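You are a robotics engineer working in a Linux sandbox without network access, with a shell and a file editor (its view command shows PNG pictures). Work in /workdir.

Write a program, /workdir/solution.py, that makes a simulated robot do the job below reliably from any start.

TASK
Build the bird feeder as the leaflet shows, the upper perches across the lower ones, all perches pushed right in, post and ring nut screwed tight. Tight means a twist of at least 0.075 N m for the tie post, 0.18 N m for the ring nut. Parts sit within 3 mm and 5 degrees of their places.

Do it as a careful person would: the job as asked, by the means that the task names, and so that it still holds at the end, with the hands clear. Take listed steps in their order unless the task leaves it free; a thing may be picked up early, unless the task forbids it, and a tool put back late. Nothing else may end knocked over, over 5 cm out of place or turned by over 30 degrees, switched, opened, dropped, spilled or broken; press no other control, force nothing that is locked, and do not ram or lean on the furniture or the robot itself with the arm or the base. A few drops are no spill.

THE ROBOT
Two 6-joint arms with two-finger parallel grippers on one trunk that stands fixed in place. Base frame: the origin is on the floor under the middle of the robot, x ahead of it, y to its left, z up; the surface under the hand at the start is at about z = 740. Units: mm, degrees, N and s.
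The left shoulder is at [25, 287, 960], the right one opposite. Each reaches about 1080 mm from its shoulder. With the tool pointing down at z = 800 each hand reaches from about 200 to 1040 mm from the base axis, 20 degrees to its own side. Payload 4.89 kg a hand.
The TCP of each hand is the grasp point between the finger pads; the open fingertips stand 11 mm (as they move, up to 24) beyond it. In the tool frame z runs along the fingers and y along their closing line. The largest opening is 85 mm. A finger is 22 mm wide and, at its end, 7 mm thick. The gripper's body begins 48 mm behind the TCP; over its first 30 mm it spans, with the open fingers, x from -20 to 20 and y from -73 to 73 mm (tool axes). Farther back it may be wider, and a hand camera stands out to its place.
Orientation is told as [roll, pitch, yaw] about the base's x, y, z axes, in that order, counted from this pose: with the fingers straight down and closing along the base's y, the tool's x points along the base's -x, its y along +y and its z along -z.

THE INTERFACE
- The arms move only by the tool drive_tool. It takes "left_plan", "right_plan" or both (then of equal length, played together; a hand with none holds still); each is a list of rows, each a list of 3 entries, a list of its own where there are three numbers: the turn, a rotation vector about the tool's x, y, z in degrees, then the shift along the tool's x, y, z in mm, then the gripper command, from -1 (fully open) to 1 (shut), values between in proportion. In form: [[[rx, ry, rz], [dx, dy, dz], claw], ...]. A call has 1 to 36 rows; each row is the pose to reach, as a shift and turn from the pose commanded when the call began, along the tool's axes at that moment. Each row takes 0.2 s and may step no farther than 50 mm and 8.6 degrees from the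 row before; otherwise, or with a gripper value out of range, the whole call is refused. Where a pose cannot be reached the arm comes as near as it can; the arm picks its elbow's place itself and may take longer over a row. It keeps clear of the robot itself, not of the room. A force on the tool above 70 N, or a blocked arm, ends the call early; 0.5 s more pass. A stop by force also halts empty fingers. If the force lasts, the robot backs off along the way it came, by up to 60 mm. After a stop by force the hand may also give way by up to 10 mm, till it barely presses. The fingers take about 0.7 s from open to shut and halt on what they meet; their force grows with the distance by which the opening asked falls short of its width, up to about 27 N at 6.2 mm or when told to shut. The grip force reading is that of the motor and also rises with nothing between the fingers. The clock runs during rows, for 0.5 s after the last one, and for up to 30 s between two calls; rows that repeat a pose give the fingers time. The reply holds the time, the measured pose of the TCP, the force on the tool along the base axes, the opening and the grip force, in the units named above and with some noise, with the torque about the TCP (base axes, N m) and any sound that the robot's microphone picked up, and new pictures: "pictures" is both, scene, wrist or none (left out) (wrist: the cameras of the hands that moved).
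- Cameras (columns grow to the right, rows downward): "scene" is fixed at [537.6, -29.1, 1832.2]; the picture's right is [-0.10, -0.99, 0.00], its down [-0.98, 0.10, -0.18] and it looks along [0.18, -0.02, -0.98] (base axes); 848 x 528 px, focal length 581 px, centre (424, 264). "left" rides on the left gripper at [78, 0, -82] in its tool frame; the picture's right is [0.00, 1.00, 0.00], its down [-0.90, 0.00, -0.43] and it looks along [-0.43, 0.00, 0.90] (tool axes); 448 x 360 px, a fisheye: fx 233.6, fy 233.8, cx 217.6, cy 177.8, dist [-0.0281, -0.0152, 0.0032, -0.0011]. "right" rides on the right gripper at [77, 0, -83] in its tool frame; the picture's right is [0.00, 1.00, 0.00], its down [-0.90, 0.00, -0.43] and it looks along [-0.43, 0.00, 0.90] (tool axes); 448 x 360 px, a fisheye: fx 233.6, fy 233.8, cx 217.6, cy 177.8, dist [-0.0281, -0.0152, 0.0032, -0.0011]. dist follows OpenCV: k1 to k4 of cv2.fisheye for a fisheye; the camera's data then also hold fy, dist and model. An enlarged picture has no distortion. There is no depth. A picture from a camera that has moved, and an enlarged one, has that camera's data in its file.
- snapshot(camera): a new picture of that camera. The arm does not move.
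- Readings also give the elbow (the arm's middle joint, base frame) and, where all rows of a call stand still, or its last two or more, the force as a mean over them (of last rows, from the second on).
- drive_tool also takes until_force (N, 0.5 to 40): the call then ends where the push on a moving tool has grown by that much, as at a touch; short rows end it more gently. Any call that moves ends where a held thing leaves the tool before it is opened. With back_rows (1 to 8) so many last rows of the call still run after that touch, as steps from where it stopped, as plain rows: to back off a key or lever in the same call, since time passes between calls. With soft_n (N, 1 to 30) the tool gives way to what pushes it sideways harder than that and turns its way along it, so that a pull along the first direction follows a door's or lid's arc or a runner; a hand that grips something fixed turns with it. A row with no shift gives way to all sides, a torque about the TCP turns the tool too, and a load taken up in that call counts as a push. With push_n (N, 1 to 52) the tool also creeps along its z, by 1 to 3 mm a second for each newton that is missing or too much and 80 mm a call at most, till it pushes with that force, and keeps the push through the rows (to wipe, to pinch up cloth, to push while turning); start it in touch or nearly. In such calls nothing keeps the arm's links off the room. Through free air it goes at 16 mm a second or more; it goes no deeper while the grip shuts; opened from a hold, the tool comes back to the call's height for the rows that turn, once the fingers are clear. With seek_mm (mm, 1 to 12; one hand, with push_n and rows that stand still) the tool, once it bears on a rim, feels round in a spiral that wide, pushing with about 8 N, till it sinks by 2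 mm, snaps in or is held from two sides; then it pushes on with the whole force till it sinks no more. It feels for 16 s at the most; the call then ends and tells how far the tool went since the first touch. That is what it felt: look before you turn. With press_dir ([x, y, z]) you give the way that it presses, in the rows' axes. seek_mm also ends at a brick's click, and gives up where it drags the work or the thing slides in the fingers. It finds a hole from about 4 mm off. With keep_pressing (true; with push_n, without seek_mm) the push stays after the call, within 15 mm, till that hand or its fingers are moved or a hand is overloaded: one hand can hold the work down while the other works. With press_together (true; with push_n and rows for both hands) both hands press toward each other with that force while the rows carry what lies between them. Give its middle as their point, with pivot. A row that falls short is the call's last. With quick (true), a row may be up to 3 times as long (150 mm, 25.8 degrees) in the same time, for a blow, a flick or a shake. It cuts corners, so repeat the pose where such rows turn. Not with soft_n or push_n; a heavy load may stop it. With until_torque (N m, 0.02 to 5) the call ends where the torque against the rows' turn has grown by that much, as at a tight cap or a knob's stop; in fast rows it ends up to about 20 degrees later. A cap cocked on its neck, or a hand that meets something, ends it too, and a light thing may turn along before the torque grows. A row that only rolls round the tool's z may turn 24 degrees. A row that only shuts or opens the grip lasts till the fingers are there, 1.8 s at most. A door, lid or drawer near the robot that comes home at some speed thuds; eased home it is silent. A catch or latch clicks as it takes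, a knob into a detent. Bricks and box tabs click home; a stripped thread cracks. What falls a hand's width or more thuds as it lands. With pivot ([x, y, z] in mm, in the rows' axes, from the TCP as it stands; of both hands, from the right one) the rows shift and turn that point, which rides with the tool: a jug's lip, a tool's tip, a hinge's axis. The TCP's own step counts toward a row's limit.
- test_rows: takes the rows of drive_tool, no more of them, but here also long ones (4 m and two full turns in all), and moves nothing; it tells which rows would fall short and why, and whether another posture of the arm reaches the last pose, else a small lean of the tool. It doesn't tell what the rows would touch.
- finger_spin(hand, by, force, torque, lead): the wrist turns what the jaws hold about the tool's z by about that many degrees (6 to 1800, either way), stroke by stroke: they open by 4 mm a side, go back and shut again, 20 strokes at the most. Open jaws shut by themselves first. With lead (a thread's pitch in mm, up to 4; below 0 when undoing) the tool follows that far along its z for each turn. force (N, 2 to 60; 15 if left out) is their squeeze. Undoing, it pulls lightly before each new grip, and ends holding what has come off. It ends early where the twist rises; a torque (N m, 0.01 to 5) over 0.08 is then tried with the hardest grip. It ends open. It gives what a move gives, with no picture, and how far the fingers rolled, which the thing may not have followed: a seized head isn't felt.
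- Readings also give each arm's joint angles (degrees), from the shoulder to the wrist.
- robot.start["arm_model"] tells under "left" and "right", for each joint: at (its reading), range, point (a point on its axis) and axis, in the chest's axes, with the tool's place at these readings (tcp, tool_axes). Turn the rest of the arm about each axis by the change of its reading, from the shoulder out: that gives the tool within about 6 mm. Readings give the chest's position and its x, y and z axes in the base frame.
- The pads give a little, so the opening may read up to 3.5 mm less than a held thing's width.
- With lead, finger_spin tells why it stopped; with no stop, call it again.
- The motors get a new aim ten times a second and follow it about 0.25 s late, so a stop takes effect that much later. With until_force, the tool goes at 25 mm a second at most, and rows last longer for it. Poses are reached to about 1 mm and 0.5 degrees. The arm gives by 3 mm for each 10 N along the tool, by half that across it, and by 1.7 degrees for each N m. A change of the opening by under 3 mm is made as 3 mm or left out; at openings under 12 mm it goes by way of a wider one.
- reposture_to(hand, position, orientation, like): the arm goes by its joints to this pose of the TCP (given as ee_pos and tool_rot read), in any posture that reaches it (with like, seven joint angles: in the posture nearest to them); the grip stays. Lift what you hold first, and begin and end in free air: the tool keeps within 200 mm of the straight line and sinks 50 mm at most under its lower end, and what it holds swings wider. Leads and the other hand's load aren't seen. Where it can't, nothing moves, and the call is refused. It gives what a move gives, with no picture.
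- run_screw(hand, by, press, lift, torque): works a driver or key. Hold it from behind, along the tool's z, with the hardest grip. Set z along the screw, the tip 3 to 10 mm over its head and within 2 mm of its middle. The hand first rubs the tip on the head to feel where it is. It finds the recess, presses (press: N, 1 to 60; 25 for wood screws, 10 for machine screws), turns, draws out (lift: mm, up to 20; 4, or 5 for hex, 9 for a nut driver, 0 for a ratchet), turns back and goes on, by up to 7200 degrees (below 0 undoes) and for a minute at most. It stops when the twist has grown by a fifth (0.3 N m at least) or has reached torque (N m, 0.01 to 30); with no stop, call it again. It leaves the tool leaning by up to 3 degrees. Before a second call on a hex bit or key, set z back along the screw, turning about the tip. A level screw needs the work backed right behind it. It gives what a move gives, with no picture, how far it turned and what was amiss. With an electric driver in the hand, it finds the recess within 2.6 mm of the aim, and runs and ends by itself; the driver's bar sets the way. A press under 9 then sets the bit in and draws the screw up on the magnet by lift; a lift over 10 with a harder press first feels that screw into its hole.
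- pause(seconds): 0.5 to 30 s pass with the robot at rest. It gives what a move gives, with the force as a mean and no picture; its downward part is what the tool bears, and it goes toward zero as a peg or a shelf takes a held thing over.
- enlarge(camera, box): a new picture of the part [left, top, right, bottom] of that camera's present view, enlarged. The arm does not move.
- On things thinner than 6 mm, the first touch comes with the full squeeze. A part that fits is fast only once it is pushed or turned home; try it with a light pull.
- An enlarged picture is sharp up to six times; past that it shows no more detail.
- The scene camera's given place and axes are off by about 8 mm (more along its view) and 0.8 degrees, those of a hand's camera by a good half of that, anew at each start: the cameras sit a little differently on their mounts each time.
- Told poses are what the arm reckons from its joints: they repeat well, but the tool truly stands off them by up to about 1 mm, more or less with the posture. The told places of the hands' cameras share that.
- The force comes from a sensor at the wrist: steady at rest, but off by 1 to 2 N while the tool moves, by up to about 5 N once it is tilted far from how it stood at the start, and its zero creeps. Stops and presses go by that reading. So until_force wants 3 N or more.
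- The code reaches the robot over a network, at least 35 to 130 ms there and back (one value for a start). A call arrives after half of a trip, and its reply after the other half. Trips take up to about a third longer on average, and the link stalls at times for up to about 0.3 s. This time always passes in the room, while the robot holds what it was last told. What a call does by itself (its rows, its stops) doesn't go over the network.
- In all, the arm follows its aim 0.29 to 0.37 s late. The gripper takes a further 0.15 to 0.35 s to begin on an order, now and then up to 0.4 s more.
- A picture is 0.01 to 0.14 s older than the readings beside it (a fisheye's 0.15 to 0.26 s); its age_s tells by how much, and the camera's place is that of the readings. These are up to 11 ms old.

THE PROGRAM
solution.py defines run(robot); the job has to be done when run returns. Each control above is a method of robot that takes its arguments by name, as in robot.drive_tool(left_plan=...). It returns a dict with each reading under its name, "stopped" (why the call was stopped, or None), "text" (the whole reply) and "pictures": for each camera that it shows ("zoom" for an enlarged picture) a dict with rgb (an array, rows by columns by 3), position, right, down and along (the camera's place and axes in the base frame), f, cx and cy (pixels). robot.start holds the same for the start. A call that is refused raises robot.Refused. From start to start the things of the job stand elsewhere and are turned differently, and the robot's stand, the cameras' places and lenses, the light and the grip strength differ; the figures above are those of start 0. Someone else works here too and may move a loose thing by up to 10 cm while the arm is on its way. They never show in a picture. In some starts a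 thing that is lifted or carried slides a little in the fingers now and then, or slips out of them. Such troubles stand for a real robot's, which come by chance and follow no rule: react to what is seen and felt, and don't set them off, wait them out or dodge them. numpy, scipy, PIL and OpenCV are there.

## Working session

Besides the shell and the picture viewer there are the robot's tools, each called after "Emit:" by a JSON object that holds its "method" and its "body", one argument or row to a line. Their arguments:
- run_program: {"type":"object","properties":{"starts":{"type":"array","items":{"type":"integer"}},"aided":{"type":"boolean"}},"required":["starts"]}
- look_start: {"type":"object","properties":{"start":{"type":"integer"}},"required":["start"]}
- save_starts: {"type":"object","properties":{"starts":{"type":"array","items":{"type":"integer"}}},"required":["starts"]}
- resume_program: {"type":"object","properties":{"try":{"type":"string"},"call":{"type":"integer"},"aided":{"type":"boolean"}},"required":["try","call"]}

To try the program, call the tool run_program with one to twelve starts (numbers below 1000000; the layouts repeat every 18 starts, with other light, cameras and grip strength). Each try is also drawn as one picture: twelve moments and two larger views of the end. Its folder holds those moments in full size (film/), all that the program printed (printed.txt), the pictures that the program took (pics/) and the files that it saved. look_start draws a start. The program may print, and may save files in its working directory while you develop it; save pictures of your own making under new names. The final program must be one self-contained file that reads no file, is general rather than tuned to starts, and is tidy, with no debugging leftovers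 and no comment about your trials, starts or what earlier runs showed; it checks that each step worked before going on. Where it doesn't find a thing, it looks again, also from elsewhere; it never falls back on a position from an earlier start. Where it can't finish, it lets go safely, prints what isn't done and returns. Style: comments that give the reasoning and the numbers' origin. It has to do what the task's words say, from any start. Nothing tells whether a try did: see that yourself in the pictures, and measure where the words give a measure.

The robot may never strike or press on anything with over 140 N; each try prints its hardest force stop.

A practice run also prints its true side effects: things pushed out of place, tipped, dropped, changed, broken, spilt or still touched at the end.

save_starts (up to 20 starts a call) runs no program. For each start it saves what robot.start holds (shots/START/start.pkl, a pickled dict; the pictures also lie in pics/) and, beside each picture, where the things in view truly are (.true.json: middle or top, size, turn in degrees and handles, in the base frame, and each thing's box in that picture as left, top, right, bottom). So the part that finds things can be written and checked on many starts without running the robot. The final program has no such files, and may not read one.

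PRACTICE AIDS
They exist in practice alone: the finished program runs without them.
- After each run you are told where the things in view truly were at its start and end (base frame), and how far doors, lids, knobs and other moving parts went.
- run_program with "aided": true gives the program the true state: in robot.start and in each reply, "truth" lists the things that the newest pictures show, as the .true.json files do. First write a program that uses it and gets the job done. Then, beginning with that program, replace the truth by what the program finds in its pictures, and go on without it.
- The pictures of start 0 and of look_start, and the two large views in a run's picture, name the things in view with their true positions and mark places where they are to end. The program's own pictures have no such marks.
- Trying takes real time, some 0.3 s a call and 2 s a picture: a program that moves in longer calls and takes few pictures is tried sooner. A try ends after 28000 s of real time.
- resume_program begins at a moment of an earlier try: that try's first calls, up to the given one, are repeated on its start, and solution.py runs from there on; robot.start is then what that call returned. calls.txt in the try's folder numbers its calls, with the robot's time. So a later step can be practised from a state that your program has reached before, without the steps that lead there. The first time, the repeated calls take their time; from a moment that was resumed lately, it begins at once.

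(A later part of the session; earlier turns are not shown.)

```bash
cd /workdir; sed -n 1,500p src/c_vision.py
```

```text
# -------------------------------------------------------------------- vision
# A part is located by laying the lines of its shape onto the edges in a picture.

TABLE, TRAY, RACK_TOP = 740, 749, 756  # heights of what the parts lie on
SINK = 950  # a little above the rim of the sink beside the table
LIKELY, SURE = .3, .47  # fits of the right part score from 0.4 to 0.8, those on mere clutter up to about 0.3
TELLING = "green", "yellow"  # colours that nothing but the kit's parts has


def sample(image, xy):
    return cv2.remap(image, np.ascontiguousarray(xy, np.float32), None, cv2.INTER_LINEAR)


class Picture:
    """A picture without distortion, with its camera's pose (x right, y down, z along the view). Pure black is unseen.

    earlier: the same view at an earlier time, if only the edges that have come since are to count.
    """

    def __init__(self, rgb, camera, f, centre, earlier=None):
        self.rgb, self.camera, self.f, self.centre, self.earlier = rgb, camera, f, np.asarray(centre, float), earlier
        self.eye = camera[:3, 3]
        self.size = np.array(rgb.shape[1::-1])
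        self.cells = {}

    @staticmethod
    def told(data):
        axes = Rotation.from_matrix(np.c_[data["right"], data["down"], data["along"]]).as_matrix()
        return Picture(np.maximum(data["rgb"], 1), pose(axes, data["position"]), data["f"], [data["cx"] - .5, data["cy"] - .5])

    @staticmethod
    def stitched(tiles):
        """Pictures from one place, as one that looks straight down on the table at 2.2 pixels per mm, about their own."""
        def rays(picture):
            return np.c_[picture.f * np.eye(3, 2), np.r_[picture.centre, 1]] @ picture.camera[:3, :3].T

        eye = tiles[0].eye
        whole = Picture(np.zeros((1400, 2400, 3)), pose(np.c_[-Y, -X, -Z], eye), 2.2 * (eye[2] - TABLE), [1200, 1200])
        total = np.zeros((1400, 2400, 4), np.float32)
        for tile in tiles:
            # The tiles fade into each other, or their seams would pass for edges.
            weight = np.outer(*(np.bartlett(n) ** 4 for n in tile.size[::-1]))[..., None]
            layers = (np.dstack([tile.rgb, np.ones(weight.shape)]) * weight).astype(np.float32)
            total += cv2.warpPerspective(layers, rays(whole) @ np.linalg.inv(rays(tile)), tuple(whole.size))
        whole.rgb = (total[..., :3] / (total[..., 3:] + 1e-30)).round().astype(np.uint8)
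        return whole

    def less(self, shape, T):
        """The picture with what a shape hides marked as unseen."""
        return Picture(self.rgb * ~self.silhouette(shape, T, 1)[..., None], self.camera, self.f, self.centre)

    def beyond(self, x):
        """The picture with all that lies before a line across the table marked as unseen."""
        a, b, c = np.cross(Y, [x, 0, TABLE] - self.eye) @ self.camera[:3, :3]
        u, v = (np.arange(n) - middle for n, middle in zip(self.size, self.centre))
        return Picture(self.rgb * (a * u + b * v[:, None] + c * self.f < 0)[..., None], self.camera, self.f, self.centre, self.earlier)

    def since(self, earlier):
        """Of two stitched pictures from about one place, this one with the other as its past. They differ by a shift."""
        slide = np.c_[np.eye(2), self.project(earlier.at_height(earlier.centre, TABLE)) - earlier.centre]
        view = self.camera, self.f, self.centre
        return Picture(self.rgb, *view, Picture(cv2.warpAffine(earlier.rgb, slide, tuple(self.size)), *view))

    @cached_property
    def seen(self):
        return cv2.erode(self.rgb[..., 1], np.ones((7, 7))) > 0

    def seen_from(self, camera):
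        return Picture(self.rgb, camera, self.f, self.centre, self.earlier)

    def project(self, points):
        p = apply(inv(self.camera), points)
        return p[..., :2] / np.maximum(p[..., 2:], 1) * self.f + self.centre

    def scale(self, point):
        """Pixels per mm at a point."""
        return self.f / max(apply(inv(self.camera), point)[2], 1)

    def at_height(self, xy, z):
        ray = np.r_[(np.asarray(xy) - self.centre) / self.f, 1] @ self.camera[:3, :3].T
        return self.eye + ray * (z - self.eye[2]) / ray[2]

    def around(self, point, radius):
        """The cut-out that shows what is within radius of a point."""
        middle, half = np.clip(self.project(point), 0, self.size), radius * self.scale(point) + 8
        (left, top), (right, bottom) = np.clip([middle - half, middle + half], 0, self.size).astype(int)
        earlier = self.earlier and self.earlier.around(point, radius)
        return Picture(self.rgb[top:bottom, left:right], self.camera, self.f, self.centre - [left, top], earlier)

    def shrunk(self, times):
        times = max(1, round(times))
        rgb = cv2.resize(self.rgb, None, fx=1 / times, fy=1 / times, interpolation=cv2.INTER_AREA)
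        return Picture(rgb, self.camera, self.f / times, (self.centre + .5) / times - .5, self.earlier and self.earlier.shrunk(times))

    @cached_property
    def coarse(self):
        """The picture at about a pixel per mm of the table."""
        return self.shrunk(self.scale(self.at_height(self.size / 2, TRAY)))

    @cached_property
    def steepness(self):
        """For each pixel, the sine of the angle at which it looks down."""
        rays = np.dstack(np.meshgrid(*(np.arange(n) - c for n, c in zip(self.size, self.centre)), self.f))
        return -unit(rays) @ self.camera[2, :3]

    def silhouette(self, shape, T, margin=0):
        mask = np.zeros(self.rgb.shape[:2], np.uint8)
        width = round(2 * margin * self.scale(T[:3, 3]))
        for corners in shape.solids:
            hull = cv2.convexHull(self.project(apply(T, corners)).round().astype(np.int32))
            cv2.fillConvexPoly(mask, hull, 1)
            if width:
                cv2.polylines(mask, [hull], True, 1, width)
        return mask > 0

    def without(self, known):
        """The picture with the edges of known things, given as (shape, pose), wiped out."""
        copy, free = self.seen_from(self.camera), np.ones(self.rgb.shape[:2], bool)
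        for shape, T in known:
            if self.earlier or not shape.clear:
                free &= ~self.silhouette(shape, T, 1)
        gx, gy, grain = self.slopes
        copy.slopes = gx * free[..., None], gy * free[..., None], grain
        return copy

    @cached_property
    def slopes(self):
        """Colour gradients, and their usual size. The root makes the grain equal in light and shade."""
        tone = cv2.GaussianBlur(np.sqrt(self.rgb.astype(np.float32) + 10), (0, 0), .9)
        gx, gy = (cv2.Sobel(tone, cv2.CV_32F, *d, scale=1 / 8) * self.seen[..., None] for d in ((1, 0), (0, 1)))
        grain = float(np.median(np.sqrt((gx ** 2 + gy ** 2).sum(2))[self.seen | ~self.seen.any()])) + .005
        if self.earlier:
            # An edge that was there before is taken out, even if other light has made it twice as strong.
            ox, oy, _ = self.earlier.slopes
            share = np.clip((gx * ox + gy * oy).sum(2) / ((ox * ox + oy * oy).sum(2) + grain ** 2), 0, 2)[..., None]
            gx, gy = gx - share * ox, gy - share * oy
        return gx, gy, grain

    @cached_property
    def colours(self):
        """Masks by colour. Hues are log ratios to green, set so that the table's wood reads alike in any light."""
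        tone = np.log(cv2.blur(self.rgb, (3, 3)).astype(np.float32) + 4)
        light = tone[..., 1]
        red, blue = tone[..., 0] - light, tone[..., 2] - light
        wood = (red > 0) & (blue > -.75) & (blue < -.12)
        gauged = wood.mean() > .1
        if gauged:
            # Under a warm light the walls and the floor pass as well; the wood is the yellower half.
            wood &= blue < blue[wood].mean()
            red, blue = red - np.median(red[wood]) + .17, blue - np.median(blue[wood]) - .37
        around = cv2.resize(cv2.medianBlur(cv2.resize(self.rgb[..., 1], (128, 128)), 15), tuple(self.size))
        green, yellow = (red < -.15) & (blue < -.1), (red > -.05) & (blue < -.8)
        masks = {"green": green, "yellow": yellow, "wood": (red > 0) & (blue < -.19) & ~yellow,
                 "black": (light < np.log(around + 4.0) - .4) & ~green & ~yellow,
                 "white": (blue > -.19) & (light > np.median(light) - .2) & ~green, "any": ~green & ~yellow,
                 "grey": blue > -.09, "tan": (red > 0) & (blue < -.09) & ~yellow}
        masks["orange"] = masks["wood"] & (red > .17 * gauged)  # the perches are redder than most of the table
        return {name: mask & self.fresh for name, mask in masks.items()}

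    @cached_property
    def fresh(self):
        """What is seen; with an earlier picture, only what differs from it by more than a soft shadow or a pixel's shift."""
        if not self.earlier:
            return self.seen
        now, then = (np.log(cv2.blur(picture.rgb, (3, 3)).astype(np.float32) + 12) for picture in (self, self.earlier))
        now -= np.median((now - then)[self.seen & self.earlier.seen], axis=0)
        return self.seen & (np.maximum(now - cv2.dilate(then, None), cv2.erode(then, None) - now).max(2) > .15)

    def coloured(self, kind, T, known):
        """The shares that have a part's colour: of its silhouette, and of a rim round that, less what is known."""
        inner, outer = (self.silhouette(kind.shape, T, margin) for margin in (0, 8))
        for other, at in known:
            outer &= ~self.silhouette(other, at, 2)
        return [self.colours[kind.colour][area].sum() / (area.sum() + 1) for area in (inner, outer & ~inner)]

    def lines(self, shape, T, blockers=(), every=1):
        """The shape's line points that show: place, pixel, direction across the line, pixels per mm of shift."""
        points, directions = shape.outline(apply(inv(T), self.eye), every)
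        points = apply(T, points)
        xy = self.project(points)
        normals = np.cross(directions @ T[:3, :3].T, unit(points - self.eye))
        keep = (xy > 3).all(1) & (xy < self.size - 4).all(1) & (norm(normals, axis=1) > .25)
        keep[keep] = self.seen[tuple(xy[keep].astype(int).T[::-1])]
        for other, at in blockers:
            keep[keep] = ~other.hides(apply(inv(at), points[keep]), apply(inv(at), self.eye))
        points, normals = points[keep], normals[keep]
        across = normals @ self.camera[:3, :2]
        length = norm(across, axis=1, keepdims=True)
        lever = normals / length * self.f / ((points - self.eye) @ self.camera[:3, 2:3])
        return points, xy[keep], across / length, lever

    def edges_near(self, xy, across, reach):
        """Offset, strength (0 to 1) and rise in brightness (-1 to 1) of the best edge within reach pixels of each line point."""
        steps = np.arange(-reach - 1, reach + 2)
        track = xy[:, None] + steps[:, None] * across[:, None]
        along = (across[:, ::-1] * [1, -1])[:, None]
        gx, gy = (sum(sample(g, track + k * along) for k in (-2, 0, 2)) / 3 for g in self.slopes[:2])
        nx, ny = across.T[:, :, None, None]
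        slope = gx * nx + gy * ny
        power = norm(slope, axis=2)
        clean = np.maximum(power - norm(gx * ny - gy * nx, axis=2) - self.slopes[2], 0)[:, 1:-1]
        before, here, after = power[:, :-2], power[:, 1:-1], power[:, 2:]
        peak = (here >= before) & (here > after)
        offset = steps[1:-1] + peak * .5 * (before - after) / np.minimum(before - 2 * here + after, -1e-6)
        strength = peak * clean / (clean + 3 * self.slopes[2])
        best = np.arange(len(xy)), np.argmax(strength * np.exp(-(offset / reach) ** 2), axis=1)
        return offset[best], strength[best], strength[best] * unit(slope[:, 1:-1][best]).sum(1) / np.sqrt(3)

    def edge_cells(self, cell):
        """Edge strength in eight directions, pooled over cells; less its local mean, so clutter does not count."""
        if cell not in self.cells:
            gx, gy, grain = self.slopes
            xx, xy, yy = ((a * b).sum(2) for a, b in ((gx, gx), (gx, gy), (gy, gy)))
            maps = []
            for a in np.arange(8) * np.pi / 8:
                c, s = float(np.cos(a)), float(np.sin(a))
                power = np.maximum(c * c * xx + 2 * c * s * xy + s * s * yy, 0)
                clean = np.maximum(np.sqrt(power) - 1.5 * np.sqrt(np.maximum(xx + yy - power, 0)) - grain, 0)
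                clean = cv2.dilate(cv2.blur(clean / (clean + 3 * grain), (3, 3)), np.ones((cell | 1, cell | 1)))
                pooled = cv2.blur(clean, (cell, cell))[cell // 2::cell, cell // 2::cell]
                maps.append(pooled - .7 * cv2.blur(pooled, (9, 9)))
            self.cells[cell] = np.array(maps)
        return self.cells[cell]

    def votes(self, shape, poses, cell, n, blockers=()):
        """For each pose, how well its lines meet edges when it is slid by up to n cells each way."""
        padded = np.pad(self.edge_cells(cell), ((0, 0), (n, n), (n, n)))
        windows = np.lib.stride_tricks.sliding_window_view(padded, (2 * n + 1, 2 * n + 1), (1, 2))
        for T in poses:
            _, xy, across, _ = self.lines(shape, T, blockers, every=len(shape.points) // 450 + 1)
            direction = np.round(np.arctan2(across[:, 1], across[:, 0]) / np.pi * 8).astype(int) % 8
            u, v = np.minimum((xy + .5) // cell, np.array(windows.shape[2:0:-1]) - 1).astype(int).T
            yield windows[direction, v, u].sum(0) / (len(xy) + 10)

    def search(self, shape, poses, radius, spread, step, blockers=()):
        """Slides each pose over the picture in steps, by up to radius; (vote, pose) at its best place, best first.

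        spread (3x3) weighs the shifts in space that would give the same shift in the picture.
        """
        middle = apply(poses[0], shape.middle)
        cell = max(2, round(step * self.scale(middle)))
        n = int(radius * self.scale(middle) / cell) + 1
        J = (self.project(middle + np.eye(3)) - self.project(middle)).T
        to_space = spread @ J.T @ np.linalg.inv(J @ spread @ J.T)
        found = []
        for T, votes in zip(poses, self.votes(shape, poses, cell, n, blockers)):
            dv, du = np.unravel_index(votes.argmax(), votes.shape)
            found.append((float(votes.max()), shift(to_space @ (np.array([du, dv]) - n) * cell) @ T))
        return sorted(found, key=lambda f: -f[0])

    def likeness(self, shape, poses, height, within):
        """For each pixel, the best vote for one of the poses (with their middle at that height) lying there."""
        cell, n = 2 if shape.radius < 30 else 3, 22  # the perspective is taken to be the same over a tile of n cells each way
        rows, columns = self.edge_cells(cell).shape[1:]
        tiles = list(itertools.product(range(n, rows + n, 2 * n + 1), range(n, columns + n, 2 * n + 1)))
        spots = [self.at_height(np.array([u, v]) * cell, height) for v, u in tiles]
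        trials = [(tile, shift(spot * [1, 1, 0]) @ T) for tile, spot in zip(tiles, spots) if within(spot, 70) for T in poses]
        best = np.zeros((rows + 2 * n + 1, columns + 2 * n + 1), np.float32)
        for ((v, u), _), votes in zip(trials, self.votes(shape, [T for _, T in trials], cell, n)):
            tile = best[v - n:v + n + 1, u - n:u + n + 1]
            np.maximum(tile, votes, out=tile)
        return cv2.resize(best, None, fx=cell, fy=cell)[:self.size[1], :self.size[0]]


class Fit:
    """A shape's pose in a picture, refined from start by least squares on its edges.

    What is known beforehand: the pose is near expected, within sigma (three shifts, three turns) about frame.
    score is the share of the shape's lines that lie on a clear edge; holds tells if that bears the expectation out.
    """

    def __init__(self, picture, shape, start, expected, frame, sigma, blockers=(), reaches=(8, 6, 4, 3, 2, 2)):
        self.pose, self.score, self.merit, self.count, self.holds = start, 0.0, -1.0, 0, False
        # A blurred camera moves edges up to a pixel to their dark side, which would pass for nearness: a seventh unknown.
        prior = np.diag(1 / np.square(np.r_[sigma, .6]))
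        for reach in reaches:
            points, xy, across, lever = picture.lines(shape, self.pose, blockers)
            if len(xy) < 20:
                return
            offset, strength, rise = picture.edges_near(xy, across, reach)
            off = np.r_[six(inv(frame) @ self.pose @ inv(expected) @ frame), 0]
            here = frame @ shift(off[:3])
            lever = lever @ frame[:3, :3]
            J = np.c_[lever, np.radians(np.cross(apply(inv(here), points), lever)), rise]
            step = np.zeros(7)
            for _ in range(4):
                # Neighbouring points share their errors, so each counts for less than its half pixel of scatter.
                w = .4 * strength / (1 + ((offset - J @ step) / (.3 * reach)) ** 2) ** 2
                step = np.linalg.solve(J.T @ (J * w[:, None]) + prior, J.T @ (w * offset) - prior @ off)
            self.pose = about(here, motion(step[:6])) @ self.pose
        self.count = len(xy)
        self.score = float(np.sum(strength * np.exp(-(offset - J @ step) ** 2)) / (len(xy) + 10))
        self.merit = self.score - .004 * float(off @ prior @ off)
        self.holds = self.score > LIKELY - .04  # near a known pose less evidence is needed


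def locate(picture, shape, expected, frame, sigma, blockers=(), tries=24, keep=4):
    """The best Fit near an expected pose. It starts from many poses, as parallel edges can trap a single start."""
    sigma = np.asarray(sigma, float)
    draws = np.random.default_rng(0).uniform(-1.6, 1.6, (tries, 6)) * sigma
    draws[0] = 0
    spread = frame[:3, :3] @ np.diag(sigma[:3] ** 2) @ frame[:3, :3].T
    poses = [about(frame, motion(d)) @ expected for d in draws]
    found = picture.search(shape, poses, 3.5 * sigma[:3].max(), spread, min(shape.radius / 22, 2), blockers)
    starts = [expected] + [T for _, T in found[:keep]]
    return max((Fit(picture, shape, T, expected, frame, sigma, blockers) for T in starts), key=lambda fit: fit.merit)


def resting_poses(kind, up, floor):
    """The kind lying on a level floor with the given direction up, middle over the origin, in 6 degree steps of turn."""
    lying = turn(unit(np.cross(up, Z) if abs(up[2]) < 1 else X) * angle(up, Z)) @ shift(-kind.shape.middle)
    lying = shift(Z * (floor - apply(lying, kind.shape.corners)[:, 2].min())) @ lying
    repeats = sum(np.allclose(S[:3, :3] @ up, up) for S in kind.alike)
    return [turn(Z * a) @ lying for a in np.arange(0, 360 / repeats, 6 if repeats < ROUND else 360)]


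def grounded(kind, T, eye):
    """One view tells little of a part's distance, so it is slid along the line of sight to a height where it can lie."""
    lowest, sight = apply(T, kind.shape.corners)[:, 2].min(), unit(apply(T, kind.shape.middle) - eye)
    floor = TRAY if kind is FOOT else np.clip(lowest, TABLE, RACK_TOP + 10)
    return shift(sight * (floor - lowest) / min(sight[2], -.3)) @ T


def overlap(a, at_a, b, at_b):
    """Do two shapes claim the same space, or one stand within the other?"""
    apart = norm(apply(at_a, a.middle) - apply(at_b, b.middle))
    if apart > a.radius + b.radius:
        return False
    if a is b and apart < .9 * np.ptp(a.corners, axis=0).min():
        return True
    for shape, other, T in ((a, b, inv(at_b) @ at_a), (b, a, inv(at_a) @ at_b)):
        if np.mean(other.distance(apply(T, shape.points[::7])) < -.5) > .04:
            return True
    return False


def near_alike(kind, A, B, mm, degrees):
    """Are two poses of a part the same, within limits, if its symmetry is allowed for?"""
    if norm(apply(A, kind.shape.middle) - apply(B, kind.shape.middle)) > mm:
        return False
    if len(kind.alike) == ROUND:
        axis = six(kind.alike[1])[3:]
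        return angle(A[:3, :3] @ axis, B[:3, :3] @ axis) < degrees
    return any(np.trace((inv(A) @ B @ S)[:3, :3]) > 1 + 2 * np.cos(np.radians(degrees)) for S in kind.alike)


def recognise(picture, kind, ups, spot, known):
    """The best Fit of a part that lies near a spot with one of the given directions up, or None.

    known: (shape, pose) of what is accounted for. Their edges are no evidence for another part.
    """
    shape = kind.shape
    near = picture.around(spot, 2.1 * shape.radius + 10)
    if near.size.min() < 24:
        return None
    known = [(other, T) for other, T in known if norm(apply(T, other.middle) - spot) < other.radius + 2 * shape.radius + 150]
    near = near.shrunk(near.scale(spot) * shape.radius / 110).without(known)
    blockers = [(other, T) for other, T in known if other.radius > 40 and not other.clear]
    floor = (RACK_TOP if kind is PERCH and not picture.earlier else TRAY) - 3
    # A part that lies across a tray's rim leans, the more the smaller it is.
    lean, fits = min(22, 600 / shape.radius), []
    for leans in ([Z * 0], [rot(Z * a) @ X * lean for a in range(0, 360, 60)]):
        trials = []
        for up in ups:
            poses = [shift(spot * [1, 1, 0]) @ T for T in resting_poses(kind, up, floor)[::1 + len(leans) // 6]]
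            poses = [about(shift(apply(T, shape.middle)), turn(way)) @ T for T in poses for way in leans]
            found, taken = near.search(shape, poses, shape.radius, np.diag([1, 1, 1e-4]), shape.radius / 25), []
            for vote, T in found[:10]:
                if vote > .75 * found[0][0] and not any(near_alike(kind, T, other, 8, 14) for _, other in taken):
                    taken.append((vote, T))
            trials += taken[:3]
        trials.sort(key=lambda trial: -trial[0])
        for vote, T in trials[:10]:
            if vote < .6 * trials[0][0]:
                break
            for _ in range(2):
                fit = locate(near, shape, T, shift(apply(T, shape.middle)), [3, 3, 5, .4 * lean, .4 * lean, 3], blockers, 30, 2)
                T = fit.pose = grounded(kind, fit.pose, near.eye)
                if fit.score < .2:
                    break
            # What lies on the perches' rack may seem to be sunk in it.
            if fit.count and not any(overlap(shape, T, other, at) for other, at in known if other is not CRADLE.shape):
                lines = len(shape.outline(apply(inv(T), near.eye))[0])
                filled, spilt = picture.coarse.coloured(kind, T, known)
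                # A plain side of a part fits many things, and so does one that is mostly hidden; they count for less.
                plain, shown = min(lines / (.5 * len(shape.points)), 1) ** .6, min(fit.count / (.6 * lines), 1)
                # Only the yellow and green parts have shades that are too dark to tell their colour.
                fit.merit = fit.score * plain * shown - max(0, (.25 if kind.colour in TELLING else .8) - filled)
                # The dark parts' inner edges hardly show, but their colour sets them off.
                fit.merit += .3 * (filled - spilt - .4) * (kind.colour in ("green", "black"))
                fits.append(fit)
        if not .25 < max((fit.merit for fit in fits), default=0) < SURE or shape.radius > 90:
            break
    return max(fits, key=lambda fit: fit.merit, default=None)


def find(pictures, kind, wanted, known, within, upset=False):
    """Fits of up to wanted parts of a kind that lie loose in any of the pictures, best first.

    within(point, margin) tells whether a part may lie at a point. upset: one may have fallen or been knocked over.
    """
    shape, fits, smaller = kind.shape, [], [picture.coarse for picture in pictures]
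    width = int(min(shape.radius, 60) * smaller[0].scale(smaller[0].at_height(smaller[0].size / 2, TRAY))) | 1
    telling = kind.colour in TELLING
    # Edges alone are weak evidence, unless they are new, so a part without a telling colour is first sought as it usually lies.
    usual, unusual = (LIKELY - .03, LIKELY - .03) if pictures[0].earlier else (LIKELY, SURE)
    for ups, least in [(kind.ups, LIKELY)] if telling else [(kind.ups[:1], usual), (kind.ups[1:] * upset, unusual)]:
        if sum(fit.merit > SURE for fit in fits) >= wanted or not ups:
            break
        poses = [T for up in ups for T in resting_poses(kind, up, TRAY)]
        height, looks = apply(poses[0], shape.middle)[2], 0
        lures = [coarse.colours[kind.colour].astype(np.float32) if telling else
                 coarse.without(known).likeness(shape, poses[::1 + len(poses) // 20], height, within) for coarse in smaller]
        # A flat view shows a part's flanks, which lures more than its top does, but it is the worse view.
        for lure, coarse in zip(lures, smaller):
            lure *= coarse.steepness * cv2.dilate(coarse.colours[kind.colour].astype(np.uint8), np.ones((width // 3, width // 3)))
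            for other, T in known:
                lure[coarse.silhouette(other, T, 3 * telling)] = 0
        for _ in range(400):
            heats = np.array([cv2.blur(lure, (width, width)) if telling else lure for lure in lures])
            k, row, column = np.unravel_index(heats.argmax(), heats.shape)
            sure = [(shape, fit.pose) for fit in fits if fit.merit > SURE]
            if len(sure) >= wanted or heats.max() < .04 or looks >= 12 + 4 * wanted:
                break
            spot = smaller[k].at_height([column, row], height)
            looks += within(spot, 20)
            fit = within(spot, 20) and recognise(pictures[k], kind, ups, spot, known + sure)
            if fit and fit.merit > least and within(apply(fit.pose, shape.middle), 10):
                rivals = [other for other in fits if overlap(shape, fit.pose, shape, other.pose)]
                if all(other.merit < fit.merit for other in rivals):
                    fits = [other for other in fits if other not in rivals] + [fit]
                if fit.merit > SURE and fit in fits:
                    # What was found may be a neighbour of what drew the look, so the spot stays open.
                    for lure, coarse in zip(lures, smaller):
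                        lure[coarse.silhouette(shape, fit.pose, 3)] = 0
                    continue
            cv2.circle(lures[k], (int(column), int(row)), int(.7 * width), 0, -1)
    return sorted(fits, key=lambda fit: -fit.merit)[:wanted]


def depth_in(mask):
    """For each cell of the table's grid, how many mm it lies inside a mask."""
    return 4 * cv2.distanceTransform(mask.astype(np.uint8), cv2.DIST_L2, 5)


class Table:
    """The table top, from a left and a right picture of it: its front edge, its ends, and where it is bare.

    The left end is at a wall, the right one at a sink. leaflet is the pose of the card that stands on it.
    """

    def __init__(self, pictures):
        self.xs, self.ys = np.arange(480, 1240, 4.0), np.arange(-800, 800, 4.0)
        self.grid = block(self.xs, self.ys, (0,)).reshape(len(self.xs), -1, 3)

        def where(colour):
            left, right = (sample(picture.coarse.colours[colour].astype(np.uint8), picture.coarse.project(self.grid + Z * TABLE))
                           for picture in pictures)
            # Seams and knots are no obstacles, hence the median.
            return cv2.medianBlur(np.where(self.grid[..., 1] > 0, left, right), 5) > 0

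        wood, tan, grey = where("wood"), where("tan"), where("grey")  # tan takes in the wood's glossy stripes
        # Under a part there is whichever shows nearest to it, wood or tray.
        self.bare = cv2.medianBlur((depth_in(~tan) < depth_in(~grey)).astype(np.uint8), 7) > 0
        # The trays leave a rim of bare wood along the front edge, and the floor before it has none.
        self.front = self.xs[np.argmax(tan[:, np.abs(self.ys) < 400].mean(1) > .6)]
        along = self.ys[wood[(self.xs > self.front) & (self.xs < self.front + 400)].mean(0) > .4]
        if np.ptp(np.r_[along, 0]) < 800 or self.front > 800:
            raise Trouble("the table is not to be made out")
        self.end, self.wall = along.min(), along.max()
        self.leaflet = self._card((where("white") & (self.ys > self.end) & (self.ys < self.wall)).astype(np.float32) - wood)

    def _card(self, whiteness):
        """Its lower edge is where a band as wide as the card is white, with wood before it and at its ends."""
        band = np.full((13, 113), -.6, np.float32)
        band[:5], band[5:, 4:-4] = -1, 1
        best = (-np.inf,)
        for yaw in range(-25, 26):  # it faces the robot
            turning = cv2.getRotationMatrix2D((200, 130), -yaw, 1)
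            scores = cv2.filter2D(cv2.warpAffine(whiteness, turning, whiteness.shape[::-1]), -1, band, anchor=(56, 5))
            row, column = np.unravel_index(scores.argmax(), scores.shape)
            best = max(best, (scores.max(), yaw, *cv2.invertAffineTransform(turning) @ [column, row - .5, 1]))
        _, yaw, column, row = best
        return pose(rot(Z * yaw), [self.xs[0] + 4 * row, self.ys[0] + 4 * column, TABLE])

    def off_ends(self, points):
        """How far points are from the wall and the sink. Both end about level with the table's front edge."""
        x, y, z = np.moveaxis(points, -1, 0)
        return np.maximum(np.minimum(self.wall - y, np.maximum(y - self.end, z - SINK)), self.front - 40 - x)

    def holds(self, point, margin):
        """May a part lie at this point? Not right at the ends, whose lines would pass for a perch or a post."""
        x, y = point[:2]
        return bool(min(x - self.front, self.front + 560 - x, y - self.end - 50, self.wall - 50 - y) > -margin)
```

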